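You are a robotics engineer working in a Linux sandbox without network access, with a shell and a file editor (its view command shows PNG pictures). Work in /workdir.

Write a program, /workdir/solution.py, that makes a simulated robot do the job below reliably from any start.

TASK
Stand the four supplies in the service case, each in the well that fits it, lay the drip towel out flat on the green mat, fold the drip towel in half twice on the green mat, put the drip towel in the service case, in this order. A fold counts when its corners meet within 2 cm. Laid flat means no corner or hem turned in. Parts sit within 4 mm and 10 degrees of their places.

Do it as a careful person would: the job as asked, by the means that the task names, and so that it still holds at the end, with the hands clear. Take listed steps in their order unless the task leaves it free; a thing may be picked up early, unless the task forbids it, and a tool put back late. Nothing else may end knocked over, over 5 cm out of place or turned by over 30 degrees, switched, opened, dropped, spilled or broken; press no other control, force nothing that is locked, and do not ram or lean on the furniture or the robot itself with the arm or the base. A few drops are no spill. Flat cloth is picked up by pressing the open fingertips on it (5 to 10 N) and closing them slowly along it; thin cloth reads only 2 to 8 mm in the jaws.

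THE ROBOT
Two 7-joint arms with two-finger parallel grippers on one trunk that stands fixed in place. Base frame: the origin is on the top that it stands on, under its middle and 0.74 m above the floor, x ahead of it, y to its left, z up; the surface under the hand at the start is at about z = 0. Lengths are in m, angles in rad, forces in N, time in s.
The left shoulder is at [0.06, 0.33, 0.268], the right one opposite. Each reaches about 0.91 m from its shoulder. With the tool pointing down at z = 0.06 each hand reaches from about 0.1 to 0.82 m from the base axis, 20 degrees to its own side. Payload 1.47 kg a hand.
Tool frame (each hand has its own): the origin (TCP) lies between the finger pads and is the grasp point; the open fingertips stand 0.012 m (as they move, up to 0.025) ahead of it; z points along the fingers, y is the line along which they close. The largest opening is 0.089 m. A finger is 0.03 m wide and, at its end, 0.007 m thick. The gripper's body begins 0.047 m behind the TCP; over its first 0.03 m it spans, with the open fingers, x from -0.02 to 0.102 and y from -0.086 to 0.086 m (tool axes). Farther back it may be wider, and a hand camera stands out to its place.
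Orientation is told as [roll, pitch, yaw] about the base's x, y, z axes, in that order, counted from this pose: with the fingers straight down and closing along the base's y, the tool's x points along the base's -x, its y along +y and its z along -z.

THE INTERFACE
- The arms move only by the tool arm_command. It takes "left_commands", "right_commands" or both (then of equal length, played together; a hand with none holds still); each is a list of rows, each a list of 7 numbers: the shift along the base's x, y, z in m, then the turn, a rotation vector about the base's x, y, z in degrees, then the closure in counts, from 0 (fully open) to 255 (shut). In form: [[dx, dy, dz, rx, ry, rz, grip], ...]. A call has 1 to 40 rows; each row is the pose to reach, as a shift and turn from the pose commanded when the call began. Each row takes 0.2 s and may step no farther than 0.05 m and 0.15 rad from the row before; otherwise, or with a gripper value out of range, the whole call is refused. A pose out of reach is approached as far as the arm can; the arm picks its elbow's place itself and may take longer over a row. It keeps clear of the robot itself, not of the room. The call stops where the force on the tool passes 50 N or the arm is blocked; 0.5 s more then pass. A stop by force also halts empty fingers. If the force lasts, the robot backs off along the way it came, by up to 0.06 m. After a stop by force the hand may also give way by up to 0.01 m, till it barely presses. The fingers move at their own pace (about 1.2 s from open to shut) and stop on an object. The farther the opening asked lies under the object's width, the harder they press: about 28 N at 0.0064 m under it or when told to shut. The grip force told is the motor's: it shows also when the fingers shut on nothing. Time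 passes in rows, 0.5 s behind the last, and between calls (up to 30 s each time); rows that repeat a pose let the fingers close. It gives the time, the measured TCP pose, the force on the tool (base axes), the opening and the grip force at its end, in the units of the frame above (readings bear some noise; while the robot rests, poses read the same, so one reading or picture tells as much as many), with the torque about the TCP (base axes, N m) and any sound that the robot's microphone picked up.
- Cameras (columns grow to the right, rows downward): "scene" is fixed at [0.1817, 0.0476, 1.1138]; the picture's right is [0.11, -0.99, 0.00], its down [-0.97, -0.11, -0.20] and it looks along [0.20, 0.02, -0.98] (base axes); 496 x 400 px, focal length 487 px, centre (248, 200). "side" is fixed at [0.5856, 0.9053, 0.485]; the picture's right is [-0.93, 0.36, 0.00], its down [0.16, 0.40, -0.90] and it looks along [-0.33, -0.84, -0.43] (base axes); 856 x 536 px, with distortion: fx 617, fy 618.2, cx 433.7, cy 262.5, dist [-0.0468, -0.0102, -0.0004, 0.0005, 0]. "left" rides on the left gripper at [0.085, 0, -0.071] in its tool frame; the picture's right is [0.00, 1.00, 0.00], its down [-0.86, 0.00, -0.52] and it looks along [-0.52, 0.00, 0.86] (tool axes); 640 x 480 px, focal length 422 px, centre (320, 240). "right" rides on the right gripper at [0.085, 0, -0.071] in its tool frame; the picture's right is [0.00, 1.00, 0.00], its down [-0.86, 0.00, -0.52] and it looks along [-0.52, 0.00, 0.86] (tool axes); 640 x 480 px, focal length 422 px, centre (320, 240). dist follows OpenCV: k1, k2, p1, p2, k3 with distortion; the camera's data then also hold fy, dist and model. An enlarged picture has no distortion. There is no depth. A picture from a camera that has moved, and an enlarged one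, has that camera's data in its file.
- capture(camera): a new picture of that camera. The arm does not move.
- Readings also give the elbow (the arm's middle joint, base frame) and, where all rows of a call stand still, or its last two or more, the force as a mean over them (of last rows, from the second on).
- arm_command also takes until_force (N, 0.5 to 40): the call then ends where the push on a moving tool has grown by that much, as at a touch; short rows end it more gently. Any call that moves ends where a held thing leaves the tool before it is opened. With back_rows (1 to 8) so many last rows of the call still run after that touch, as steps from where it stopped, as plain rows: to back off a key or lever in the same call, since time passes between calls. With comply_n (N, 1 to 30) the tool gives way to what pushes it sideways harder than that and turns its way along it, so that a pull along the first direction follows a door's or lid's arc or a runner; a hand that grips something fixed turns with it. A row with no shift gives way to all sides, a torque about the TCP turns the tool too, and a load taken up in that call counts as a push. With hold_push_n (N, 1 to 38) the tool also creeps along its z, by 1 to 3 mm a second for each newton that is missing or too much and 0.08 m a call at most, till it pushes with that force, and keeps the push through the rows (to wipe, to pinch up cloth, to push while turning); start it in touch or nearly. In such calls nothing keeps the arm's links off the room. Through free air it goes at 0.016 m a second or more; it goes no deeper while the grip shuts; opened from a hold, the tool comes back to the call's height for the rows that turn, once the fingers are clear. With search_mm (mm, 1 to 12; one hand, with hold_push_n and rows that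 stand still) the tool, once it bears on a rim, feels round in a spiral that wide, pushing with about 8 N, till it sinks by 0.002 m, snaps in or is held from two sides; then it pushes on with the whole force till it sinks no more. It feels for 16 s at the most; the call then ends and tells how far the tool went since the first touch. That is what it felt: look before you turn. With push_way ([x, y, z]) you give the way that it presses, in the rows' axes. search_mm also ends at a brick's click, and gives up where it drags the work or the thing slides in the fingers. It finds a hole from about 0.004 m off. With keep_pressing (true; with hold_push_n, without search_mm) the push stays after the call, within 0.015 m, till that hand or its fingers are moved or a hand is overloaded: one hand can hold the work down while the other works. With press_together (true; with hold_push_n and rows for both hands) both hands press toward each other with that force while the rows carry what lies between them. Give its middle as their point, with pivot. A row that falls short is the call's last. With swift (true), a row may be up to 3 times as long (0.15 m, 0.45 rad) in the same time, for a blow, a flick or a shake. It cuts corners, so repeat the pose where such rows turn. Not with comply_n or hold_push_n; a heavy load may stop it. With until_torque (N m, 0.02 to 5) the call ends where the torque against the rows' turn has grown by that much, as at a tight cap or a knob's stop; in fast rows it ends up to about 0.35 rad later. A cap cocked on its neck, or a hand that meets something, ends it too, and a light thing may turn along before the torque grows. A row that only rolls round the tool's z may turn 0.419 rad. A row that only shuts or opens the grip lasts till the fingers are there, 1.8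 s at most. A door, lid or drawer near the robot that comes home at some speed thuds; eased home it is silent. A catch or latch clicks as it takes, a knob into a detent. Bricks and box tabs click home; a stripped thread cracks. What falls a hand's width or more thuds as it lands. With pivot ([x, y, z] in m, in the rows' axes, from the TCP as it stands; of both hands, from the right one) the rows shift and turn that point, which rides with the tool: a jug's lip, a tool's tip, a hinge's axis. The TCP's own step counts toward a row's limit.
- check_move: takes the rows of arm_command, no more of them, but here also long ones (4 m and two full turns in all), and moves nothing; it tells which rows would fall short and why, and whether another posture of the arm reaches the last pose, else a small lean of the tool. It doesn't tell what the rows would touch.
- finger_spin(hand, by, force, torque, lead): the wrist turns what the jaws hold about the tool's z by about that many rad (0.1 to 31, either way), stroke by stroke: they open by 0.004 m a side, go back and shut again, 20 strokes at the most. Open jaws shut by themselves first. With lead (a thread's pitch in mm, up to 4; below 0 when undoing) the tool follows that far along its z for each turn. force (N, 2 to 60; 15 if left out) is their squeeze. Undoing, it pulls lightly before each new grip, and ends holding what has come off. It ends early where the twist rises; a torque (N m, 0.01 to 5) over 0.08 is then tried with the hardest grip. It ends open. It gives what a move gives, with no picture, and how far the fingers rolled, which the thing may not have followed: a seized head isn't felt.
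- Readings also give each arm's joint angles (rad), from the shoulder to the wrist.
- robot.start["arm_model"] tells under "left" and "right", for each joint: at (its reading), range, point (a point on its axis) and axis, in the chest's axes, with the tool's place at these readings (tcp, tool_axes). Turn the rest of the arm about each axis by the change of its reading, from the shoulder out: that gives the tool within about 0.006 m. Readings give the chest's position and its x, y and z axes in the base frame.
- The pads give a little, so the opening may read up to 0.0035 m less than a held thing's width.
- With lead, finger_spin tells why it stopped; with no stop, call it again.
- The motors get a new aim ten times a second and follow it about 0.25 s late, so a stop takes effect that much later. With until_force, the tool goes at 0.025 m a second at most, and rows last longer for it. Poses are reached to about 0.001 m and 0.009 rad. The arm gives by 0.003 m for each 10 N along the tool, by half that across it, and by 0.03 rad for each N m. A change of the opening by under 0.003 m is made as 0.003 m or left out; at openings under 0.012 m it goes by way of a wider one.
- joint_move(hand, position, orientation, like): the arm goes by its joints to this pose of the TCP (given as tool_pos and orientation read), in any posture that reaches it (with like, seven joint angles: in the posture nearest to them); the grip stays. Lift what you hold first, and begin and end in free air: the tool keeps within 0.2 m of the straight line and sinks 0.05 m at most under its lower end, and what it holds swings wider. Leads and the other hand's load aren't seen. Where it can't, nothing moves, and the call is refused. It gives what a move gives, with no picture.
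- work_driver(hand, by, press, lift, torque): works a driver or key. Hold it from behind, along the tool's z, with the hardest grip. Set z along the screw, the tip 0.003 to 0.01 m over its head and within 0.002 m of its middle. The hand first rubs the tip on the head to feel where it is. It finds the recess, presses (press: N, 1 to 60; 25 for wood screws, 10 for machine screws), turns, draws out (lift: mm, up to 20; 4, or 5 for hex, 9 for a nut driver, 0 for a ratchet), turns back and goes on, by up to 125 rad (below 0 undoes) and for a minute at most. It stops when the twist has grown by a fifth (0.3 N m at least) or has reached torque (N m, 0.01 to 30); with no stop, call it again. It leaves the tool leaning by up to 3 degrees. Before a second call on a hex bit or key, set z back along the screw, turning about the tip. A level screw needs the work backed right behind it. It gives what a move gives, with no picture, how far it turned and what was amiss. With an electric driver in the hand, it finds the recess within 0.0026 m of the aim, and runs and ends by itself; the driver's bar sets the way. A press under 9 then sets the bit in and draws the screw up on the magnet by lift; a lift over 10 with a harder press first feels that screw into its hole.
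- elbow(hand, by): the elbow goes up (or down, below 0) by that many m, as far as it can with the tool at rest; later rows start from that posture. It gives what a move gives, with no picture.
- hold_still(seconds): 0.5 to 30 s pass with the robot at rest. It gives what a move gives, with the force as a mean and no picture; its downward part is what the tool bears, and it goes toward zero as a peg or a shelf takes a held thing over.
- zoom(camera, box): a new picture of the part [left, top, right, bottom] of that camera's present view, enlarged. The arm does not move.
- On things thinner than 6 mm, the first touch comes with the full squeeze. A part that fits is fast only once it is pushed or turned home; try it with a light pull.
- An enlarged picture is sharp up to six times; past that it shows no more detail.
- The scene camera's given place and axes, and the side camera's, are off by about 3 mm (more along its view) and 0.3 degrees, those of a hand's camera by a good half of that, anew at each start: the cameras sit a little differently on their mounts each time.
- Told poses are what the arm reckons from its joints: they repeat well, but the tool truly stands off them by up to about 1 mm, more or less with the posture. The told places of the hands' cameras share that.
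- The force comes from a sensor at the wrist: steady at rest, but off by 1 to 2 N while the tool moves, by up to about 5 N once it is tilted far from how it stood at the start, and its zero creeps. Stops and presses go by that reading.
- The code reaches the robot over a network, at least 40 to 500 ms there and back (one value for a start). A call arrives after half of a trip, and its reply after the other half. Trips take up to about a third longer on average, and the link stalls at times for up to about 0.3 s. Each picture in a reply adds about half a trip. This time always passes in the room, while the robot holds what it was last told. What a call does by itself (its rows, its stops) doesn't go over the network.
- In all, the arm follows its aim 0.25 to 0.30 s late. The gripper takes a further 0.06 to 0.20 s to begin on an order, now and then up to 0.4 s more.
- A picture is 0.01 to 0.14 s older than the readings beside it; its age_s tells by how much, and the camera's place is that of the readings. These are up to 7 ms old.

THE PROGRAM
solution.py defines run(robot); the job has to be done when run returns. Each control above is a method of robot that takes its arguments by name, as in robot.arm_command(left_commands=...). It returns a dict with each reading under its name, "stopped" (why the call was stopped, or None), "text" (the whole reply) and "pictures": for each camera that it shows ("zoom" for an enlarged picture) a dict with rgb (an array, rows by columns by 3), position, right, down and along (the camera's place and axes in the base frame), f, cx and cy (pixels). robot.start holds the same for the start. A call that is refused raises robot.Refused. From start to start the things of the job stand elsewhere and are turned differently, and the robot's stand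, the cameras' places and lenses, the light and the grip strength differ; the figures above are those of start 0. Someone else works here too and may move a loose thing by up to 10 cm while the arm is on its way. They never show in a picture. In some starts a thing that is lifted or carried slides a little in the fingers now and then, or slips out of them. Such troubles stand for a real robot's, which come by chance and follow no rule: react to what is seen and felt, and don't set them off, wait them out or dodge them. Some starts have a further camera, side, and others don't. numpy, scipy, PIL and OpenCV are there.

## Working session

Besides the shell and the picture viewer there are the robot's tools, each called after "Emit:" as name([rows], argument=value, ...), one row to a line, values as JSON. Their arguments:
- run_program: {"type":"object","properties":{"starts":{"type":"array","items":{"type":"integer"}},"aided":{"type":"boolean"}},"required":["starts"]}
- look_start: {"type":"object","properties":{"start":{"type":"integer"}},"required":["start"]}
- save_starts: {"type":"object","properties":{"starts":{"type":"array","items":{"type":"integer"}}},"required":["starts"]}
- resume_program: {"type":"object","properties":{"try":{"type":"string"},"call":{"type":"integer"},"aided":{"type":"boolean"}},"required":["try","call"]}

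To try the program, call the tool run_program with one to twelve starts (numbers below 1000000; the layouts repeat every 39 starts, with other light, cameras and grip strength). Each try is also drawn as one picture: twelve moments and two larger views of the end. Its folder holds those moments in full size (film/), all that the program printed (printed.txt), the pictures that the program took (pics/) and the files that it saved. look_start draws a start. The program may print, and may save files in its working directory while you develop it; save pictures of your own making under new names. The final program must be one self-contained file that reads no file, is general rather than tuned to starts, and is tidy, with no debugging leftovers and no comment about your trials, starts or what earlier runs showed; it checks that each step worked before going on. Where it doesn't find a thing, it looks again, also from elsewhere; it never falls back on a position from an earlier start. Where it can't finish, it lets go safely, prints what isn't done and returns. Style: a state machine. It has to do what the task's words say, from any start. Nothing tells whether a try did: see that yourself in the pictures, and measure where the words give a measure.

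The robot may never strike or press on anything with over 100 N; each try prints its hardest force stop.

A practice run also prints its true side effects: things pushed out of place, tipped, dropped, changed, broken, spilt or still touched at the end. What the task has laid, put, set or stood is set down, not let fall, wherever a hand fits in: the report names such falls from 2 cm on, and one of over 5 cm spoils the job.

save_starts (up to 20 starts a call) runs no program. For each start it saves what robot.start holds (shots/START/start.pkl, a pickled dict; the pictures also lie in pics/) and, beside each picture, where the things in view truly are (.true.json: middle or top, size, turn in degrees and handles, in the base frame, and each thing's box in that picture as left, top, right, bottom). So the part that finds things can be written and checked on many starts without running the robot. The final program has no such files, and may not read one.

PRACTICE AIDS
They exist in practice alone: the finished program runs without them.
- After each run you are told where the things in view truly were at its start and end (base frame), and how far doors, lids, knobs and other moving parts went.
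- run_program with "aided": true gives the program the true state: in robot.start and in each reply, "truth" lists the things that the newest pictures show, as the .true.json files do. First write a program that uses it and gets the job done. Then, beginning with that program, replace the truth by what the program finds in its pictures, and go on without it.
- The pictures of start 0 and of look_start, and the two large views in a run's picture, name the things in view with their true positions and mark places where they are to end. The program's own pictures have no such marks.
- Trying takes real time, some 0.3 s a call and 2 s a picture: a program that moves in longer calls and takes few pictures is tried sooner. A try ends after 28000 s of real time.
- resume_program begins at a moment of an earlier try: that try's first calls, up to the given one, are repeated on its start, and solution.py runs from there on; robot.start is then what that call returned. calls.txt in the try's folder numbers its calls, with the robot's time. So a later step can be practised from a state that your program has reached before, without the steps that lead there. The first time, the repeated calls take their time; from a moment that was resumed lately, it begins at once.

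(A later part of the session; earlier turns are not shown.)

Emit:
run_program(starts=[525917,463557,333845,251166,531812,777552,920957,401247,745776,392713,529139,973978], aided=true)

```text
start 525917: the program ran to its end; ended at 515 s after 212 calls; force stops 1, the hardest at 50 N; side effects: none; picture: runs/041_start525917/film.png
truly, at the start (base frame, m): service case middle [0.29, 0.319, 0.015], turned 76.0 degrees; inhibitor bottle middle [0.55, 0.309, 0.04], turned 96.0 degrees; dye dropper middle [0.544, 0.361, 0.036], turned 96.0 degrees; test strip tub middle [0.561, 0.197, 0.032], turned 96.0 degrees; power bridge middle [0.555, 0.253, 0.024], turned 146.0 degrees; drip towel middle [0.427, -0.332, 0.018], its own corners [[0.493, -0.332, 0.001], [0.421, -0.263, 0.001], [0.376, -0.252, 0.001], [0.389, -0.46, 0.002]], 27% lying open; green mat top [0.37, -0.035, 0.0], turned -90.0 degrees; service case top [0.266, 0.325, 0.004], turned 76.0 degrees; brown supply tray middle [0.552, 0.281, 0.005], turned 96.0 degrees; fan nut middle [0.404, 0.47, 0.012], turned -90.0 degrees; fan nut middle [0.446, 0.47, 0.012], turned -90.0 degrees; fan nut middle [0.362, 0.47, 0.012], turned -90.0 degrees; fan nut middle [0.488, 0.47, 0.012], turned -90.0 degrees; fan hub middle [0.298, 0.47, 0.014], turned 90.0 degrees
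truly, at the end (base frame, m): service case middle [0.29, 0.319, 0.015], turned 76.0 degrees; inhibitor bottle middle [0.372, 0.224, 0.04], turned 82.0 degrees; dye dropper middle [0.382, 0.266, 0.036], turned 83.0 degrees; test strip tub middle [0.391, 0.305, 0.032], turned 77.0 degrees; power bridge middle [0.403, 0.357, 0.024], turned 76.0 degrees; drip towel middle [0.269, 0.328, 0.008], its own corners [[0.181, 0.273, 0.005], [0.186, 0.266, 0.009], [0.185, 0.263, 0.008], [0.185, 0.266, 0.006]], 26% lying open; green mat top [0.37, -0.035, 0.0], turned -90.0 degrees; service case top [0.267, 0.325, 0.004], turned 76.0 degrees; fan hub middle [0.298, 0.47, 0.014], turned 90.0 degrees; fan nut middle [0.362, 0.47, 0.012], turned -90.0 degrees; fan nut middle [0.404, 0.47, 0.012], turned -90.0 degrees; fan nut middle [0.446, 0.47, 0.012], turned -90.0 degrees; fan nut middle [0.488, 0.47, 0.012], turned -90.0 degrees; radiator fan middle [0.345, 0.585, 0.013], turned 94.0 degrees; brown supply tray middle [0.552, 0.281, 0.005], turned 96.0 degrees; drain valve middle [0.31, -0.74, 0.024], turned -90.0 degrees
Done: the supplies stand in their wells and the folded towel lies in the case.

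start 463557: the program ran to its end; ended at 849 s after 337 calls; force stops 0; side effects: none; picture: runs/041_start463557/film.png
truly, at the start (base frame, m): service case middle [0.355, 0.29, 0.015], turned 90.0 degrees; inhibitor bottle middle [0.544, 0.329, 0.04], turned 87.0 degrees; dye dropper middle [0.548, 0.38, 0.036], turned 87.0 degrees; test strip tub middle [0.538, 0.216, 0.032], turned 87.0 degrees; power bridge middle [0.541, 0.273, 0.024], turned 137.0 degrees; drip towel middle [0.438, -0.34, 0.019], its own corners [[0.513, -0.349, 0.001], [0.444, -0.267, 0.001], [0.37, -0.248, 0.001], [0.362, -0.46, 0.001]], 28% lying open; green mat top [0.37, -0.035, 0.0], turned -90.0 degrees; service case top [0.331, 0.29, 0.004], turned 90.0 degrees; brown supply tray middle [0.543, 0.301, 0.005], turned 87.0 degrees; fan hub middle [0.298, 0.47, 0.014], turned 90.0 degrees; fan nut middle [0.362, 0.47, 0.012], turned -90.0 degrees; fan nut middle [0.404, 0.47, 0.012], turned -90.0 degrees; fan nut middle [0.446, 0.47, 0.012], turned -90.0 degrees
truly, at the end (base frame, m): service case middle [0.349, 0.289, 0.015], turned 90.0 degrees; inhibitor bottle middle [0.45, 0.218, 0.04], turned 86.0 degrees; dye dropper middle [0.45, 0.261, 0.036], turned 87.0 degrees; test strip tub middle [0.45, 0.302, 0.032], turned 90.0 degrees; power bridge middle [0.45, 0.354, 0.024], turned 90.0 degrees; drip towel middle [0.336, -0.003, 0.009], its own corners [[0.402, -0.136, 0.003], [0.387, 0.127, 0.003], [0.384, 0.14, 0.001], [0.401, -0.131, 0.001]], 39% lying open; green mat top [0.37, -0.035, 0.0], turned -90.0 degrees; service case top [0.324, 0.289, 0.004], turned 90.0 degrees
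Not done: lay the towel flat; fold it once; fold it again; put it in the case. Last setback: the fingers did not catch both layers cleanly.

start 333845: the program ran to its end; ended at 504 s after 223 calls; force stops 0; side effects: none; picture: runs/041_start333845/film.png
truly, at the start (base frame, m): service case middle [0.355, 0.39, 0.015], turned 90.0 degrees; inhibitor bottle middle [0.565, 0.437, 0.04], turned 92.0 degrees; dye dropper middle [0.563, 0.489, 0.036], turned 92.0 degrees; test strip tub middle [0.569, 0.324, 0.032], turned 92.0 degrees; power bridge middle [0.567, 0.381, 0.024], turned 142.0 degrees; drip towel middle [0.423, -0.248, 0.018], its own corners [[0.495, -0.252, 0.001], [0.42, -0.181, 0.001], [0.374, -0.168, 0.001], [0.339, -0.386, 0.001]], 30% lying open; green mat top [0.37, 0.065, 0.0], turned -90.0 degrees; service case top [0.331, 0.39, 0.004], turned 90.0 degrees; fan nut middle [0.362, 0.57, 0.012], turned -90.0 degrees; fan nut middle [0.404, 0.57, 0.012], turned -90.0 degrees; fan hub middle [0.298, 0.57, 0.014], turned 90.0 degrees; brown supply tray middle [0.566, 0.409, 0.005], turned 92.0 degrees; fan nut middle [0.446, 0.57, 0.012], turned -90.0 degrees; fan nut middle [0.488, 0.57, 0.012], turned -90.0 degrees
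truly, at the end (base frame, m): service case middle [0.357, 0.392, 0.015], turned 90.0 degrees; inhibitor bottle middle [0.457, 0.319, 0.04], turned 92.0 degrees; dye dropper middle [0.458, 0.362, 0.036], turned 104.0 degrees; test strip tub middle [0.456, 0.402, 0.032], turned 91.0 degrees; power bridge middle [0.458, 0.455, 0.024], turned 90.0 degrees; drip towel middle [0.333, 0.4, 0.008], its own corners [[0.259, 0.328, 0.005], [0.265, 0.323, 0.006], [0.258, 0.322, 0.007], [0.259, 0.323, 0.009]], 25% lying open; green mat top [0.37, 0.065, 0.0], turned -90.0 degrees; service case top [0.332, 0.392, 0.004], turned 90.0 degrees; fan nut middle [0.362, 0.57, 0.012], turned -90.0 degrees; fan nut middle [0.404, 0.57, 0.012], turned -90.0 degrees; drain valve middle [0.31, -0.64, 0.024], turned -90.0 degrees; fan hub middle [0.298, 0.57, 0.014], turned 90.0 degrees; brown supply tray middle [0.566, 0.409, 0.005], turned 92.0 degrees; fan nut middle [0.446, 0.57, 0.012], turned -90.0 degrees; fan nut middle [0.488, 0.57, 0.012], turned -90.0 degrees; orange bent tube middle [0.184, -0.674, 0.051], turned 90.0 degrees
Done: the supplies stand in their wells and the folded towel lies in the case.

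start 251166: the program ran to its end; ended at 895 s after 354 calls; force stops 0; side effects: none; picture: runs/041_start251166/film.png
truly, at the start (base frame, m): service case middle [0.331, 0.337, 0.015], turned 78.0 degrees; inhibitor bottle middle [0.548, 0.366, 0.04], turned 80.0 degrees; dye dropper middle [0.557, 0.417, 0.036], turned 80.0 degrees; test strip tub middle [0.529, 0.254, 0.032], turned 80.0 degrees; power bridge middle [0.538, 0.31, 0.024], turned 130.0 degrees; drip towel middle [0.398, -0.267, 0.02], its own corners [[0.468, -0.281, 0.001], [0.403, -0.196, 0.001], [0.37, -0.17, 0.001], [0.31, -0.383, 0.004]], 28% lying open; green mat top [0.37, 0.015, 0.0], turned -90.0 degrees; service case top [0.307, 0.342, 0.004], turned 78.0 degrees; radiator fan middle [0.345, 0.635, 0.013], turned 94.0 degrees; fan hub middle [0.298, 0.52, 0.014], turned 90.0 degrees; fan nut middle [0.362, 0.52, 0.012], turned -90.0 degrees; fan nut middle [0.404, 0.52, 0.012], turned -90.0 degrees; fan nut middle [0.446, 0.52, 0.012], turned -90.0 degrees; finger guard middle [0.51, 0.645, 0.008], turned 95.0 degrees; leaflet middle [0.101, 0.885, 0.133], turned 90.0 degrees; long radiator middle [0.355, 0.885, 0.037], turned 90.0 degrees
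truly, at the end (base frame, m): service case middle [0.331, 0.337, 0.015], turned 78.0 degrees; inhibitor bottle middle [0.415, 0.246, 0.04], turned 67.0 degrees; dye dropper middle [0.423, 0.288, 0.036], turned 68.0 degrees; test strip tub middle [0.432, 0.328, 0.032], turned 78.0 degrees; power bridge middle [0.443, 0.379, 0.024], turned 78.0 degrees; drip towel middle [0.363, -0.003, 0.002], its own corners [[0.207, -0.161, 0.004], [0.503, -0.142, 0.018], [0.524, 0.154, 0.001], [0.213, 0.151, 0.012]], 98% lying open; green mat top [0.37, 0.015, 0.0], turned -90.0 degrees; service case top [0.307, 0.342, 0.004], turned 78.0 degrees; brown supply tray middle [0.543, 0.338, 0.005], turned 80.0 degrees
Not done: lay the towel flat; fold it once; fold it again; put it in the case. Last setback: the fingers did not catch all layers cleanly.

start 531812: the program ran to its end; ended at 851 s after 363 calls; force stops 1, the hardest at 50 N; side effects: none; picture: runs/041_start531812/film.png
truly, at the start (base frame, m): service case middle [0.355, 0.34, 0.015], turned 90.0 degrees; inhibitor bottle middle [0.569, 0.374, 0.04], turned 92.0 degrees; dye dropper middle [0.567, 0.426, 0.036], turned 92.0 degrees; test strip tub middle [0.573, 0.261, 0.032], turned 92.0 degrees; power bridge middle [0.571, 0.318, 0.024], turned 142.0 degrees; drip towel middle [0.407, -0.294, 0.02], its own corners [[0.46, -0.341, 0.001], [0.435, -0.236, 0.001], [0.395, -0.198, 0.001], [0.277, -0.39, 0.002]], 30% lying open; green mat top [0.37, 0.015, 0.0], turned -90.0 degrees; service case top [0.331, 0.34, 0.004], turned 90.0 degrees; brown supply tray middle [0.57, 0.346, 0.005], turned 92.0 degrees; fan nut middle [0.446, 0.52, 0.012], turned -90.0 degrees; fan nut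 middle [0.488, 0.52, 0.012], turned -90.0 degrees; fan nut middle [0.404, 0.52, 0.012], turned -90.0 degrees; fan nut middle [0.362, 0.52, 0.012], turned -90.0 degrees; fan hub middle [0.298, 0.52, 0.014], turned 90.0 degrees
truly, at the end (base frame, m): service case middle [0.356, 0.338, 0.015], turned 90.0 degrees; inhibitor bottle middle [0.457, 0.266, 0.04], turned 92.0 degrees; dye dropper middle [0.457, 0.309, 0.036], turned 92.0 degrees; test strip tub middle [0.456, 0.349, 0.032], turned 90.0 degrees; power bridge middle [0.456, 0.402, 0.024], turned 90.0 degrees; drip towel middle [0.284, -0.005, 0.005], its own corners [[0.379, -0.001, 0.001], [0.174, 0.029, 0.001], [0.306, -0.158, 0.002], [0.336, -0.154, 0.004]], 46% lying open; green mat top [0.37, 0.015, 0.0], turned -90.0 degrees; service case top [0.331, 0.338, 0.004], turned 90.0 degrees
Not done: lay the towel flat; fold it once; fold it again; put it in the case. Last setback: the left arm cannot go there.

start 777552: the program ran to its end; ended at 838 s after 337 calls; force stops 0; side effects: none; picture: runs/041_start777552/film.png
truly, at the start (base frame, m): service case middle [0.326, 0.342, 0.015], turned -89.0 degrees; inhibitor bottle middle [0.512, 0.348, 0.04], turned 88.0 degrees; dye dropper middle [0.513, 0.4, 0.036], turned 88.0 degrees; test strip tub middle [0.508, 0.235, 0.032], turned 88.0 degrees; power bridge middle [0.51, 0.292, 0.024], turned 138.0 degrees; drip towel middle [0.466, -0.325, 0.021], its own corners [[0.532, -0.344, 0.001], [0.476, -0.245, 0.001], [0.432, -0.243, 0.001], [0.369, -0.433, 0.002]], 27% lying open; green mat top [0.37, -0.035, 0.0], turned -90.0 degrees; service case top [0.35, 0.342, 0.004], turned -89.0 degrees; brown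 supply tray middle [0.511, 0.32, 0.005], turned 88.0 degrees; fan nut middle [0.446, 0.47, 0.012], turned -90.0 degrees; fan nut middle [0.404, 0.47, 0.012], turned -90.0 degrees; fan nut middle [0.488, 0.47, 0.012], turned -90.0 degrees; fan nut middle [0.362, 0.47, 0.012], turned -90.0 degrees; fan hub middle [0.298, 0.47, 0.014], turned 90.0 degrees; radiator fan middle [0.345, 0.585, 0.013], turned 94.0 degrees
truly, at the end (base frame, m): service case middle [0.326, 0.342, 0.015], turned -89.0 degrees; inhibitor bottle middle [0.224, 0.413, 0.04], turned 89.0 degrees; dye dropper middle [0.225, 0.371, 0.036], turned 89.0 degrees; test strip tub middle [0.225, 0.329, 0.032], turned 1.0 degrees; power bridge middle [0.226, 0.276, 0.024], turned 91.0 degrees; drip towel middle [0.464, 0.014, 0.004], its own corners [[0.536, -0.066, 0.002], [0.527, -0.066, 0.001], [0.529, -0.071, 0.008], [0.533, -0.067, 0.003]], 27% lying open; green mat top [0.37, -0.035, 0.0], turned -90.0 degrees; service case top [0.35, 0.342, 0.004], turned -89.0 degrees
Not done: lay the towel flat; fold it once; fold it again; put it in the case. Last setback: the towel is not in the fingers.

start 920957: the program ran to its end; ended at 546 s after 247 calls; force stops 0; side effects: none; picture: runs/041_start920957/film.png
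truly, at the start (base frame, m): service case middle [0.355, 0.34, 0.015], turned 90.0 degrees; inhibitor bottle middle [0.547, 0.387, 0.04], turned 85.0 degrees; dye dropper middle [0.552, 0.438, 0.036], turned 85.0 degrees; test strip tub middle [0.536, 0.274, 0.032], turned 85.0 degrees; power bridge middle [0.541, 0.331, 0.024], turned 135.0 degrees; drip towel middle [0.475, -0.309, 0.018], its own corners [[0.534, -0.347, 0.001], [0.505, -0.233, 0.001], [0.463, -0.21, 0.001], [0.361, -0.431, 0.002]], 33% lying open; green mat top [0.37, 0.015, 0.0], turned -90.0 degrees; service case top [0.331, 0.34, 0.004], turned 90.0 degrees; brown supply tray middle [0.544, 0.359, 0.005], turned 85.0 degrees; fan nut middle [0.362, 0.52, 0.012], turned -90.0 degrees; fan nut middle [0.404, 0.52, 0.012], turned -90.0 degrees; fan nut middle [0.446, 0.52, 0.012], turned -90.0 degrees; fan hub middle [0.298, 0.52, 0.014], turned 90.0 degrees; fan nut middle [0.488, 0.52, 0.012], turned -90.0 degrees
truly, at the end (base frame, m): service case middle [0.354, 0.34, 0.015], turned 90.0 degrees; inhibitor bottle middle [0.455, 0.267, 0.04], turned 85.0 degrees; dye dropper middle [0.454, 0.31, 0.036], turned 85.0 degrees; test strip tub middle [0.455, 0.35, 0.032], turned 90.0 degrees; power bridge middle [0.455, 0.404, 0.024], turned 90.0 degrees; drip towel middle [0.324, 0.346, 0.008], its own corners [[0.242, 0.279, 0.018], [0.244, 0.274, 0.009], [0.245, 0.274, 0.007], [0.247, 0.28, 0.005]], 26% lying open; green mat top [0.37, 0.015, 0.0], turned -90.0 degrees; service case top [0.329, 0.34, 0.004], turned 90.0 degrees; fan nut middle [0.362, 0.52, 0.012], turned -90.0 degrees; fan nut middle [0.404, 0.52, 0.012], turned -90.0 degrees; fan hub middle [0.298, 0.52, 0.014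], turned 90.0 degrees; fan nut middle [0.446, 0.52, 0.012], turned -90.0 degrees; fan nut middle [0.488, 0.52, 0.012], turned -90.0 degrees; brown supply tray middle [0.544, 0.359, 0.005], turned 85.0 degrees; radiator fan middle [0.345, 0.635, 0.013], turned 94.0 degrees; finger guard middle [0.51, 0.645, 0.008], turned 95.0 degrees
Done: the supplies stand in their wells and the folded towel lies in the case.

start 401247: the program ran to its end; ended at 1032 s after 459 calls; force stops 1, the hardest at 50 N; side effects: none; picture: runs/041_start401247/film.png
truly, at the start (base frame, m): service case middle [0.355, 0.34, 0.015], turned 90.0 degrees; inhibitor bottle middle [0.542, 0.353, 0.04], turned 98.0 degrees; dye dropper middle [0.534, 0.404, 0.036], turned 98.0 degrees; test strip tub middle [0.558, 0.241, 0.032], turned 98.0 degrees; power bridge middle [0.55, 0.298, 0.024], turned 148.0 degrees; drip towel middle [0.439, -0.255, 0.022], its own corners [[0.509, -0.303, 0.001], [0.466, -0.207, 0.001], [0.422, -0.172, 0.001], [0.355, -0.358, 0.001]], 25% lying open; green mat top [0.37, 0.015, 0.0], turned -90.0 degrees; service case top [0.331, 0.34, 0.004], turned 90.0 degrees; brown supply tray middle [0.546, 0.325, 0.005], turned 98.0 degrees; fan nut middle [0.404, 0.52, 0.012], turned -90.0 degrees; fan nut middle [0.362, 0.52, 0.012], turned -90.0 degrees; fan nut middle [0.446, 0.52, 0.012], turned -90.0 degrees; fan hub middle [0.298, 0.52, 0.014], turned 90.0 degrees; fan nut middle [0.488, 0.52, 0.012], turned -90.0 degrees
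truly, at the end (base frame, m): service case middle [0.35, 0.337, 0.015], turned 90.0 degrees; inhibitor bottle middle [0.45, 0.264, 0.04], turned 98.0 degrees; dye dropper middle [0.451, 0.306, 0.036], turned 98.0 degrees; test strip tub middle [0.451, 0.347, 0.032], turned 90.0 degrees; power bridge middle [0.452, 0.4, 0.024], turned 89.0 degrees; drip towel middle [0.322, 0.347, 0.008], its own corners [[0.25, 0.266, 0.006], [0.252, 0.268, 0.005], [0.246, 0.277, 0.005], [0.251, 0.273, 0.009]], 27% lying open; green mat top [0.37, 0.015, 0.0], turned -90.0 degrees; service case top [0.325, 0.337, 0.004], turned 90.0 degrees; fan nut middle [0.362, 0.52, 0.012], turned -90.0 degrees; fan hub middle [0.298, 0.52, 0.014], turned 90.0 degrees; fan nut middle [0.404, 0.52, 0.012], turned -90.0 degrees; fan nut middle [0.446, 0.52, 0.012], turned -90.0 degrees; fan nut middle [0.488, 0.52, 0.012], turned -90.0 degrees; brown supply tray middle [0.546, 0.325, 0.005], turned 98.0 degrees; radiator fan middle [0.345, 0.635, 0.013], turned 94.0 degrees; orange bent tube middle [0.184, -0.724, 0.051], turned 90.0 degrees
Done: the supplies stand in their wells and the folded towel lies in the case.

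start 745776: the program ran to its end; ended at 546 s after 246 calls; force stops 0; side effects: none; picture: runs/041_start745776/film.png
truly, at the start (base frame, m): service case middle [0.288, 0.231, 0.015], turned 117.0 degrees; inhibitor bottle middle [0.56, 0.272, 0.04], turned 88.0 degrees; dye dropper middle [0.562, 0.324, 0.036], turned 88.0 degrees; test strip tub middle [0.556, 0.159, 0.032], turned 88.0 degrees; power bridge middle [0.558, 0.216, 0.024], turned 138.0 degrees; drip towel middle [0.455, -0.405, 0.019], its own corners [[0.506, -0.454, 0.001], [0.489, -0.332, 0.001], [0.44, -0.297, 0.001], [0.327, -0.502, 0.002]], 30% lying open; green mat top [0.37, -0.085, 0.0], turned -90.0 degrees; service case top [0.266, 0.22, 0.004], turned 117.0 degrees; brown supply tray middle [0.559, 0.244, 0.005], turned 88.0 degrees; fan nut middle [0.446, 0.42, 0.012], turned -90.0 degrees; fan nut middle [0.404, 0.42, 0.012], turned -90.0 degrees; fan nut middle [0.488, 0.42, 0.012], turned -90.0 degrees; fan nut middle [0.362, 0.42, 0.012], turned -90.0 degrees; fan hub middle [0.298, 0.42, 0.014], turned 90.0 degrees
truly, at the end (base frame, m): service case middle [0.289, 0.233, 0.015], turned 117.0 degrees; inhibitor bottle middle [0.413, 0.214, 0.04], turned 86.0 degrees; dye dropper middle [0.393, 0.252, 0.036], turned 85.0 degrees; test strip tub middle [0.373, 0.289, 0.032], turned 117.0 degrees; power bridge middle [0.349, 0.336, 0.024], turned 117.0 degrees; drip towel middle [0.26, 0.227, 0.008], its own corners [[0.222, 0.131, 0.005], [0.228, 0.133, 0.023], [0.232, 0.126, 0.016], [0.229, 0.126, 0.007]], 27% lying open; green mat top [0.37, -0.085, 0.0], turned -90.0 degrees; service case top [0.267, 0.222, 0.004], turned 117.0 degrees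; fan hub middle [0.298, 0.42, 0.014], turned 90.0 degrees; fan nut middle [0.362, 0.42, 0.012], turned -90.0 degrees; fan nut middle [0.404, 0.42, 0.012], turned -90.0 degrees; fan nut middle [0.446, 0.42, 0.012], turned -90.0 degrees; fan nut middle [0.488, 0.42, 0.012], turned -90.0 degrees; radiator fan middle [0.345, 0.535, 0.013], turned 94.0 degrees; brown supply tray middle [0.559, 0.244, 0.005], turned 88.0 degrees; drain valve middle [0.31, -0.79, 0.024], turned -90.0 degrees
Done: the supplies stand in their wells and the folded towel lies in the case.

start 392713: the program ran to its end; ended at 854 s after 342 calls; force stops 0; side effects: none; picture: runs/041_start392713/film.png
truly, at the start (base frame, m): service case middle [0.355, 0.29, 0.015], turned 90.0 degrees; inhibitor bottle middle [0.55, 0.312, 0.04], turned 80.0 degrees; dye dropper middle [0.559, 0.363, 0.036], turned 80.0 degrees; test strip tub middle [0.53, 0.201, 0.032], turned 80.0 degrees; power bridge middle [0.54, 0.257, 0.024], turned 130.0 degrees; drip towel middle [0.412, -0.299, 0.02], its own corners [[0.462, -0.343, 0.001], [0.442, -0.237, 0.001], [0.393, -0.206, 0.003], [0.273, -0.377, 0.001]], 28% lying open; green mat top [0.37, -0.035, 0.0], turned -90.0 degrees; service case top [0.331, 0.29, 0.004], turned 90.0 degrees; brown supply tray middle [0.545, 0.285, 0.005], turned 80.0 degrees; fan nut middle [0.404, 0.47, 0.012], turned -90.0 degrees; fan nut middle [0.362, 0.47, 0.012], turned -90.0 degrees; fan nut middle [0.446, 0.47, 0.012], turned -90.0 degrees; fan hub middle [0.298, 0.47, 0.014], turned 90.0 degrees; fan nut middle [0.488, 0.47, 0.012], turned -90.0 degrees
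truly, at the end (base frame, m): service case middle [0.351, 0.288, 0.015], turned 90.0 degrees; inhibitor bottle middle [0.451, 0.215, 0.04], turned 80.0 degrees; dye dropper middle [0.452, 0.258, 0.036], turned 79.0 degrees; test strip tub middle [0.452, 0.3, 0.032], turned 90.0 degrees; power bridge middle [0.451, 0.353, 0.024], turned 90.0 degrees; drip towel middle [0.365, -0.002, 0.004], its own corners [[0.433, -0.163, 0.001], [0.435, -0.152, 0.003], [0.426, 0.16, 0.004], [0.427, 0.151, 0.002]], 47% lying open; green mat top [0.37, -0.035, 0.0], turned -90.0 degrees; service case top [0.326, 0.288, 0.004], turned 90.0 degrees; brown supply tray middle [0.545, 0.285, 0.005], turned 80.0 degrees
Not done: lay the towel flat; fold it once; fold it again; put it in the case. Last setback: the towel is not in the fingers.

start 529139: the program ran to its end; ended at 673 s after 249 calls; force stops 0; side effects: none; picture: runs/041_start529139/film.png
truly, at the start (base frame, m): service case middle [0.266, 0.156, 0.015], turned 101.0 degrees; inhibitor bottle middle [0.507, 0.196, 0.04], turned 90.0 degrees; dye dropper middle [0.507, 0.248, 0.036], turned 90.0 degrees; test strip tub middle [0.507, 0.083, 0.032], turned 90.0 degrees; power bridge middle [0.507, 0.14, 0.024], turned 140.0 degrees; drip towel middle [0.431, -0.493, 0.019], its own corners [[0.49, -0.537, 0.001], [0.455, -0.427, 0.001], [0.402, -0.398, 0.001], [0.347, -0.609, 0.002]], 27% lying open; green mat top [0.37, -0.185, 0.0], turned -90.0 degrees; service case top [0.242, 0.151, 0.004], turned 101.0 degrees; brown supply tray middle [0.507, 0.168, 0.005], turned 90.0 degrees; fan nut middle [0.404, 0.32, 0.012], turned -90.0 degrees; fan nut middle [0.362, 0.32, 0.012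], turned -90.0 degrees; fan nut middle [0.446, 0.32, 0.012], turned -90.0 degrees; fan hub middle [0.298, 0.32, 0.014], turned 90.0 degrees; fan nut middle [0.488, 0.32, 0.012], turned -90.0 degrees
truly, at the end (base frame, m): service case middle [0.264, 0.155, 0.015], turned 101.0 degrees; inhibitor bottle middle [0.377, 0.101, 0.04], turned 100.0 degrees; dye dropper middle [0.369, 0.144, 0.036], turned 101.0 degrees; test strip tub middle [0.361, 0.185, 0.032], turned 101.0 degrees; power bridge middle [0.351, 0.236, 0.024], turned 101.0 degrees; drip towel middle [0.222, 0.159, 0.008], its own corners [[0.153, 0.076, 0.007], [0.157, 0.078, 0.011], [0.151, 0.086, 0.005], [0.152, 0.082, 0.006]], 26% lying open; green mat top [0.37, -0.185, 0.0], turned -90.0 degrees; service case top [0.24, 0.15, 0.004], turned 101.0 degrees; fan hub middle [0.298, 0.32, 0.014], turned 90.0 degrees; fan nut middle [0.362, 0.32, 0.012], turned -90.0 degrees; fan nut middle [0.404, 0.32, 0.012], turned -90.0 degrees; brown supply tray middle [0.507, 0.168, 0.005], turned 90.0 degrees; fan nut middle [0.446, 0.32, 0.012], turned -90.0 degrees; fan nut middle [0.488, 0.32, 0.012], turned -90.0 degrees; radiator fan middle [0.345, 0.435, 0.013], turned 94.0 degrees
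Done: the supplies stand in their wells and the folded towel lies in the case.

start 973978: the program ran to its end; ended at 823 s after 349 calls; force stops 0; side effects: none; picture: runs/041_start973978/film.png
truly, at the start (base frame, m): service case middle [0.29, 0.266, 0.015], turned 75.0 degrees; inhibitor bottle middle [0.526, 0.292, 0.04], turned 98.0 degrees; dye dropper middle [0.519, 0.344, 0.036], turned 98.0 degrees; test strip tub middle [0.542, 0.18, 0.032], turned 98.0 degrees; power bridge middle [0.534, 0.237, 0.024], turned 148.0 degrees; drip towel middle [0.385, -0.353, 0.021], its own corners [[0.457, -0.368, 0.001], [0.383, -0.291, 0.001], [0.322, -0.272, 0.001], [0.319, -0.498, 0.001]], 29% lying open; green mat top [0.37, -0.085, 0.0], turned -90.0 degrees; service case top [0.266, 0.272, 0.004], turned 75.0 degrees; brown supply tray middle [0.53, 0.265, 0.005], turned 98.0 degrees; fan nut middle [0.404, 0.42, 0.012], turned -90.0 degrees; fan nut middle [0.446, 0.42, 0.012], turned -90.0 degrees; fan nut middle [0.362, 0.42, 0.012], turned -90.0 degrees; fan nut middle [0.488, 0.42, 0.012], turned -90.0 degrees; fan hub middle [0.298, 0.42, 0.014], turned 90.0 degrees; radiator fan middle [0.345, 0.535, 0.013], turned 94.0 degrees
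truly, at the end (base frame, m): service case middle [0.294, 0.266, 0.015], turned 75.0 degrees; inhibitor bottle middle [0.372, 0.169, 0.04], turned 83.0 degrees; dye dropper middle [0.382, 0.21, 0.036], turned 81.0 degrees; test strip tub middle [0.394, 0.249, 0.032], turned 75.0 degrees; power bridge middle [0.408, 0.299, 0.024], turned 75.0 degrees; drip towel middle [0.328, -0.011, 0.003], its own corners [[0.148, 0.04, 0.001], [0.451, 0.122, 0.005], [0.514, -0.118, 0.005], [0.22, -0.192, 0.013]], 85% lying open; green mat top [0.37, -0.085, 0.0], turned -90.0 degrees; service case top [0.27, 0.272, 0.004], turned 75.0 degrees
Not done: lay the towel flat; fold it once; fold it again; put it in the case. Last setback: no attempt was good enough.
```

```bash
cd /workdir; python3 dev/sum2.py 041 | sed 's/!STAND: stopped in row 2 (left hand): it sank a srch//g; s/spread //g'
```

```text
== 251166 ('894', '2057') Q221 draw S130 [2.92 Tf -92 6.6] 0.95 [-0.06 Tf 3 4.4] 0.99 fold S4 fold2 w37 w44 b:Q18 c:Q13 Q13 stow w53 <the fingers did not catch all layers cleanly> Q37 draw S154 [3.72 Ff -17 1000.0] [4.0 Ff 1 1.2] Q246 draw S157 [1.61 Tf 37 5.0] 0.65 [1.34 Tf 74 4.0] 0.82 [0.39 Tf -90 7.0] 0.95 [0.42 Tf -94 2.5] 0.95 [0.32 Tf -85 3.4] 0.98
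== 333845 ('503', '1195') <no posture reaches the place> srch Q221 draw S123 [2.6 Tn 70 5.6] 0.66 [0.21 Tf -87 9.5] 0.98 fold S5 fold2 w36 w47 b:Q16 c:Q11 Q11 stow w44 Q8
== 392713 ('853', '2024')  Q219 draw S171 draw S107 [3.25 Ff -13 1000.0] [3.71 Ff 9 1000.0] [4.07 Ff -44 1.3] S128 [1.2 Tf -20 2.6] 0.85 [0.09 Tf 1 2.8] 1.0 fold S5 fold2 w41 w43 b:Q23 c:Q23 Q22 draw Q192 draw S165 [1.98 Tn 66 1000.0] [2.17 Tf -114 8.0] 0.71 [0.6 Tf -78 3.3] 0.96 [-0.04 Tf 0 4.5] 0.97 fold S10 fold2 w0 <the towel is not in the fingers> S11
== 401247 ('1032', '2669')   Q198 draw S126 [2.19 Tf -97 8.8] 0.97 fold S6 fold2 w36 w50 b:Q15 !FOLD_AGAIN: stopped in row 3 (left hand): the force c:Q9 Q9 draw Q112 draw S33 draw S157 [5.83 Tf 74 5.7] 0.64 draw S162 [3.11 Ff -90 0.7] S168 [1.35 Tf -26 2.2] 0.94 [0.27 Tf -3 1.9] 1.0 fold S8 fold2 w43 w25 w25 w25 <the fingers did not catch both layers cleanly> S14 [2.77 Tf 3 2.0] 0.99 fold S10 fold2 w36 w50 b:Q20 c:Q15 Q15 stow w61 <the fingers did not catch all layers cleanly> Q15 stow w58 <the fingers did not catch all layers cleanly> Q15 stow w68 Q12
== 463557 ('848', '2129')   Q212 draw S163 [1.04 Tf -93 5.0] 0.89 [0.24 Tf 92 7.7] <the left arm cannot go there> 0.89 [0.24 Tf 92 4.5] <the left arm cannot go there> 0.89 [0.24 Tf 92 5.3] 0.98 fold S4 fold2 w36 w53 b:Q34 c:Q14 Q14 stow w36 <the fingers did not catch all layers cleanly> Q14 stow w8 <the fingers did not catch all layers cleanly> Q14 draw Q114 draw S188 [0.45 Tn -63 7.6] 0.97 fold S10 fold2 w36 w20 w20 w20 <the fingers did not catch both layers cleanly> Q277
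== 525917 ('514', '1299') Q208 draw S151 [2.17 Tn 61 1000.0] [2.44 Tf -119 8.4] 0.69 [0.22 Tf -89 1.8] 0.99 fold S4 fold2 w36 w43 b:Q19 !FOLD_AGAIN: stopped in row 1 (left hand): the force c:Q15 Q15 stow w43 Q11
== 529139 ('671', '1507')  Q218 draw S188 [2.37 Tf -87 1000.0] [2.63 Tn 93 1000.0] [3.44 Fn -3 1.8] S203 [2.23 Ff 17 1000.0] [2.47 Ff 28 9.5] 0.69 [0.37 Tf -63 3.0] 0.9 [0.61 Tf 83 1000.0] [0.74 Tf -6 2.0] 0.99 fold S5 fold2 w48 w57 b:Q21 c:Q13 Q14 stow w45 Q10
== 531812 ('850', '2052')  srch Q225 draw S199 [1.67 Tf -39 7.1] 0.69 [0.4 Tf -87 1.8] 0.96 [0.18 Tf 85 8.5] <the left arm cannot go there> 0.96 [0.17 Tf 85 6.7] 0.99 fold S7 fold2 w40 w48 b:Q36 c:Q16 Q15 stow w61 Q35 Q35 draw !FLATTEN: stopped in row 4 (left hand): the force Q173 draw S204 [0.95 Tf 101 5.0] 0.99 fold S4 [0.96 Tf 0 2.4] S230 [1.84 Tf 23 1.2] S159
== 745776 ('545', '1340')  <the power bridge did not go into its well>  Q235 draw S164 [0.85 Tf -22 2.1] 0.71 [0.17 Tf -90 1.0] 0.98 fold S6 fold2 w36 w43 b:Q39 c:Q15 Q16 stow w43 Q11
== 777552 ('838', '2120') Q216 draw S172 draw S192 [1.69 Ff 31 3.1] 0.85 [0.05 Tf 39 2.5] 1.0 fold S12 fold2 w0 <the towel is not in the fingers> S13 fold2 w43 w59 b:Q37 c:Q23 Q22 draw Q264 draw Q304 draw Q336 [3.69 Ff 13 1000.0] [4.34 Ff 33 2.0] S134 [0.88 Tf -66 7.9] 0.96 fold S10 fold2 w36 w43 b:Q26 c:Q9 Q9
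== 920957 ('546', '1401')  srch Q245 draw Q331 [3.51 Tf -100 1000.0] [3.54 Tn 80 1000.0] [3.66 Tf -100 2.0] S173 [1.29 Tf -54 1000.0] [1.66 Ff -35 0.9] !FLATTEN: stopped in row 5 (left hand): the held  S193 [0.74 Tf -34 2.6] 0.74 [0.24 Tf 91 1000.0] [0.41 Tn -89 6.0] 0.96 fold S4 fold2 w34 w42 b:Q34 c:Q13 Q13 stow w68 Q7
== 973978 ('822', '2128') srch Q226 draw Q189 [1.6 Ff 4 5.9] S152 [0.5 Tf 20 3.2] 0.84 [0.41 Tf -92 2.2] 0.98 fold S4 fold2 w37 w44 b:Q41 c:Q11 Q11 draw Q20 draw Q410 [5.08 Tn 73 2.2] 0.62 [0.72 Tf -40 3.5] 0.87 [0.48 Tf -10 1.8] 0.97 fold S17 [1.74 Tf 0 1.3] S245 [1.13 Tf -61 3.1] 0.85
```

```bash
cd /workdir; cat > dev/ck.py <<'E'
import sys,glob,re,json,numpy as np
for RUN in sys.argv[1].split(','):
  for d in sorted(glob.glob(f'/workdir/runs/{RUN}_start*/')):
    L=open(d+'log.txt').read().split('\n'); n=0; last=''
    for i,l in enumerate(L):
        if l.startswith('act'): n+=1; last=l.split()[1]
        if l.startswith('towel ') and '[[' in l and last in sys.argv[2].split(','):
            C=np.array(json.loads(l[l.index('[['):])); dd=sorted(np.hypot(*(C[i]-C[j])) for i in range(4) for j in range(i))
            nx=[x for x in L[i+1:i+8] if x.startswith(('area','fills','STATE','uv'))]
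            nx=nx[:[x[:5] for x in nx].index('STATE')+1] if any(x.startswith('STATE') for x in nx) else nx
            f=[x for x in nx if x.startswith('fills')][-1:]
            print(RUN,d.split('start')[-1][:-1],'o%02d'%(n+1),last,'%.0f'%(dd[1] if last=='fold' else dd[-1]),l.split(' d ')[0][6:],'|',re.sub(r'\s+',' ',' '.join([x for x in nx if x.startswith('uv')]+f+nx[-1:])).replace('0.0','.0').replace('STATE ','').replace(', ',','))
E
python3 dev/ck.py 041 fold2,stow | cut -c1-250; echo; python3 dev/ck.py 041 fold | cut -c1-250
```

```text
041 251166 o06 fold2 13 0.27 top 0.019 z [3, 1, 5, 4] | uv [[78,-77],[70,-75],[73,-84],[80,-73]] fills [.006 .004] [.008 .009 .006 .008] .006788127900982169 STOW
041 251166 o07 stow 37 0.28 top 0.02 z [3, 1, 1, 3] | uv [[82,-69],[73,-68],[55,-90],[83,-66]] fills [.009 .016] [.01 .009 .019 .021] .018763273483533335 FLATTEN
041 333845 o06 fold2 11 0.27 top 0.019 z [1, 2, 5, 5] | uv [[75,-80],[80,-71],[80,-78],[74,-80]] fills [.003 .003] [.006 .007 .004 .005] .004348102822001321 STOW
041 392713 o08 fold2 22 0.27 top 0.031 z [1, 2, 5, 3] | uv [[85,72],[66,82],[73,80],[85,69]] fills [.011 .003] [.011 .007 .008 .011] .00824146171684012 FLATTEN
041 392713 o15 fold2 323 0.47 top 0.026 z [1, 3, 4, 2] | uv [[64,-162],[67,-151],[73,161],[74,152]] fills [.005 0.163] [.01 .021 .024 .018] .01941370321861964 FLATTEN
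041 401247 o05 fold2 9 0.27 top 0.019 z [1, 3, 4, 6] | uv [[74,-86],[79,-79],[82,-81],[75,-82]] fills [.002 .007] [.002 .011 .007 .006] .009579597617032531 FLATTEN
041 401247 o15 fold2 304 0.44 top 0.049 z [2, 12, 1, 1] | uv [[60,150],[57,-141],[53,-154],[59,148]] fills [.022 0.139] [.031 .032 .042 .036] .0329139524641148 FLATTEN
041 401247 o18 fold2 15 0.27 top 0.018 z [2, 1, 1, 6] | uv [[83,-79],[79,-77],[70,-86],[71,-82]] fills [.006 .005] [.003 .01 .009 .007] .007692724716947472 STOW
041 401247 o19 stow 15 0.27 top 0.018 z [2, 1, 1, 6] | uv [[84,-76],[80,-74],[70,-83],[71,-79]] fills [.006 .001] [.007 .006 .007 .007] .005237265602595215 STOW
041 401247 o20 stow 15 0.27 top 0.018 z [2, 1, 1, 6] | uv [[85,-75],[82,-73],[71,-82],[71,-78]] fills [.007 0. ] [.009 .006 .007 .008] .006635090107138197 STOW
041 463557 o08 fold2 14 0.27 top 0.02 z [3, 4, 7, 1] | uv [[82,76],[81,74],[75,78],[68,78]] fills [.003 .001] [.005 .005 .005 .007] .0052251177143046584 STOW
041 463557 o09 stow 14 0.28 top 0.021 z [3, 4, 6, 1] | uv [[83,78],[81,76],[72,81],[69,80]] fills [.006 .001] [.005 .005 .008 .008] .006030374161997296 STOW
041 463557 o10 stow 14 0.28 top 0.021 z [3, 4, 6, 1] | uv [[84,77],[83,75],[73,80],[70,79]] fills [.007 .003] [.006 .009 .01 .006] .008358311049327938 FLATTEN
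041 463557 o15 fold2 277 0.39 top 0.057 z [3, 3, 1, 1] | uv [[60,-137],[64,127],[61,140],[60,-132]] fills [.016 0.115] [.026 .031 .042 .027] .033191407249142726 FLATTEN
041 525917 o06 fold2 15 0.27 top 0.014 z [1, 5, 3, 1] | uv [[69,-83],[77,-78],[83,-75],[78,-75]] fills [.002 .006] [.003 .007 .008 .007] .006685814825664188 STOW
041 529139 o08 fold2 14 0.27 top 0.022 z [2, 8, 1, 2] | uv [[81,-74],[72,-76],[69,-82],[73,-77]] fills [.003 .003] [.005 .005 .01 .007] .007535019421074249 STOW
041 531812 o08 fold2 15 0.27 top 0.018 z [4, 1, 15, 11] | uv [[80,72],[66,74],[75,73],[80,70]] fills [.006 .005] [.006 .009 .006 .01 ] .010312342496359858 STOW
041 531812 o09 stow 35 0.28 top 0.027 z [8, 5, 15, 14] | uv [[70,-87],[69,-76],[88,-58],[69,-88]] FLATTEN
041 745776 o06 fold2 16 0.27 top 0.018 z [1, 18, 11, 2] | uv [[66,-83],[68,-76],[78,-73],[77,-76]] fills [.005 .005] [.004 .007 .008 .009] .0060385175688033865 STOW
041 777552 o07 fold2 324 0.5 top 0.015 z [1, 3, 3, 1] | uv [[71,-162],[70,-149],[72,162],[73,154]] fills [.007 .004] [.011 .014 .014 .012] .01586659856775792 FOLD_AGAIN
041 777552 o08 fold2 22 0.27 top 0.021 z [2, 4, 1, 3] | uv [[85,72],[63,76],[68,79],[72,79]] fills [.01 .001] [.009 .009 .009 .011] .007982870277820839 FLATTEN
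041 777552 o15 fold2 9 0.27 top 0.019 z [2, 1, 8, 3] | uv [[83,-78],[74,-79],[76,-84],[80,-79]] fills [.004 .007] [.003 .012 .006 .005] .01054941013874447 FLATTEN
041 920957 o08 fold2 13 0.27 top 0.019 z [18, 5, 1, 1] | uv [[71,-82],[80,-76],[82,-76],[73,-77]] fills [.006 .004] [.002 .01 .006 .006] .006873929376036467 STOW
041 973978 o07 fold2 11 0.27 top 0.015 z [1, 10, 13, 1] | uv [[80,-80],[78,-80],[76,-83],[69,-81]] fills [.005 .008] [.002 .011 .008 .005] .009463913957207512 FLATTEN

041 251166 o05 fold 4 0.49 top 0.009 z [1, 3, 3, 1] | uv [[76,-160],[74,-156],[79,158],[76,156]] fills [.002 .003] [.004 .004 .006 .006] .005569337465972407 FOLD_AGAIN
041 333845 o05 fold 5 0.49 top 0.01 z [6, 1, 1, 3] | uv [[76,-159],[73,-155],[78,158],[77,157]] fills [.003 .002] [.006 .004 .006 .004] .004522733058502704 FOLD_AGAIN
041 392713 o07 fold 5 0.5 top 0.01 z [1, 3, 2, 1] | uv [[77,162],[77,157],[75,-158],[75,-156]] fills [.003 .005] [.005 .004 .008 .007] .005407559062055964 FOLD_AGAIN
041 392713 o14 fold 10 0.51 top 0.027 z [1, 3, 5, 3] | uv [[73,-161],[74,-151],[77,160],[77,151]] fills [.001 .006] [.004 .009 .016 .008] .013839938013127856 FOLD_AGAIN
041 401247 o04 fold 6 0.5 top 0.011 z [3, 1, 1, 3] | uv [[77,-161],[74,-156],[77,158],[76,155]] fills [.002 .001] [.006 .005 .007 .006] .006201981507862692 FOLD_AGAIN
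041 401247 o14 fold 8 0.5 top 0.012 z [2, 12, 1, 1] | uv [[76,158],[73,-156],[76,-163],[75,153]] fills [-0. .002] [.005 .005 .006 .006] .004566126034089929 FOLD_AGAIN
041 401247 o17 fold 10 0.5 top 0.009 z [1, 2, 4, 3] | uv [[75,159],[76,-157],[78,-162],[73,149]] fills [.001 .003] [.008 .011 .005 .003] .008841525548991452 FOLD_AGAIN
041 463557 o07 fold 4 0.5 top 0.024 z [1, 3, 5, 4] | uv [[77,161],[73,-156],[74,-157],[75,157]] fills [.001 .002] [.005 .004 .015 .008] .011001381270135877 FOLD_AGAIN
041 463557 o14 fold 10 0.5 top 0.02 z [6, 3, 1, 4] | uv [[79,-159],[68,156],[76,162],[77,-153]] fills [-.002 .005] [.004 .015 .004 .002] .010340051257681587 FOLD_AGAIN
041 525917 o05 fold 4 0.5 top 0.008 z [6, 3, 1, 1] | uv [[76,-158],[76,157],[76,160],[74,-155]] fills [.002 .001] [.007 .003 .005 .007] .005411540232262549 FOLD_AGAIN
041 529139 o07 fold 5 0.51 top 0.014 z [1, 4, 2, 1] | uv [[76,159],[76,155],[77,-159],[75,-155]] fills [-0. .003] [.004 .002 .008 .004] .00624287954912664 FOLD_AGAIN
041 531812 o07 fold 7 0.5 top 0.016 z [1, 3, 13, 10] | uv [[77,160],[74,154],[71,-160],[73,-156]] fills [-0. .001] [.003 .005 .006 .007] .0061524113836149 FOLD_AGAIN
041 531812 o13 fold 4 0.5 top 0.021 z [2, 1, 3, 8] | uv [[74,160],[71,157],[75,-159],[73,-156]] fills [.001 .003] [.007 .018 .005 .007] .012392076599981955 FLATTEN
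041 745776 o05 fold 6 0.51 top 0.014 z [4, 14, 7, 2] | uv [[77,-157],[74,151],[74,157],[74,-156]] fills [.002 .001] [.007 .004 .005 .005] .0049378425795028325 FOLD_AGAIN
041 777552 o06 fold 12 0.5 top 0.016 z [1, 3, 3, 1] | uv [[71,-163],[69,-151],[77,160],[75,152]] fills [.003 .006] [.005 .007 .01 .011] .008969021463811233 FOLD_AGAIN
041 777552 o14 fold 10 0.5 top 0.011 z [1, 3, 5, 1] | uv [[73,-162],[73,-155],[74,161],[75,151]] fills [.002 .006] [.006 .007 .008 .008] .006287370525852265 FOLD_AGAIN
041 920957 o07 fold 4 0.49 top 0.013 z [12, 1, 1, 2] | uv [[77,158],[76,157],[77,-155],[74,-157]] fills [.003 .002] [.005 .004 .008 .007] .006349982603027049 FOLD_AGAIN
041 973978 o06 fold 4 0.5 top 0.012 z [5, 7, 10, 5] | uv [[75,-160],[75,155],[76,159],[75,-157]] fills [.002 .005] [.004 .006 .007 .006] .006001584285396405 FOLD_AGAIN
041 973978 o13 fold 17 0.5 top 0.021 z [1, 2, 1, 1] | uv [[79,161],[73,-145],[69,-162],[79,153]] fills [-0. .007] [.003 .006 .02 .011] .013638854518700338 FLATTEN
```

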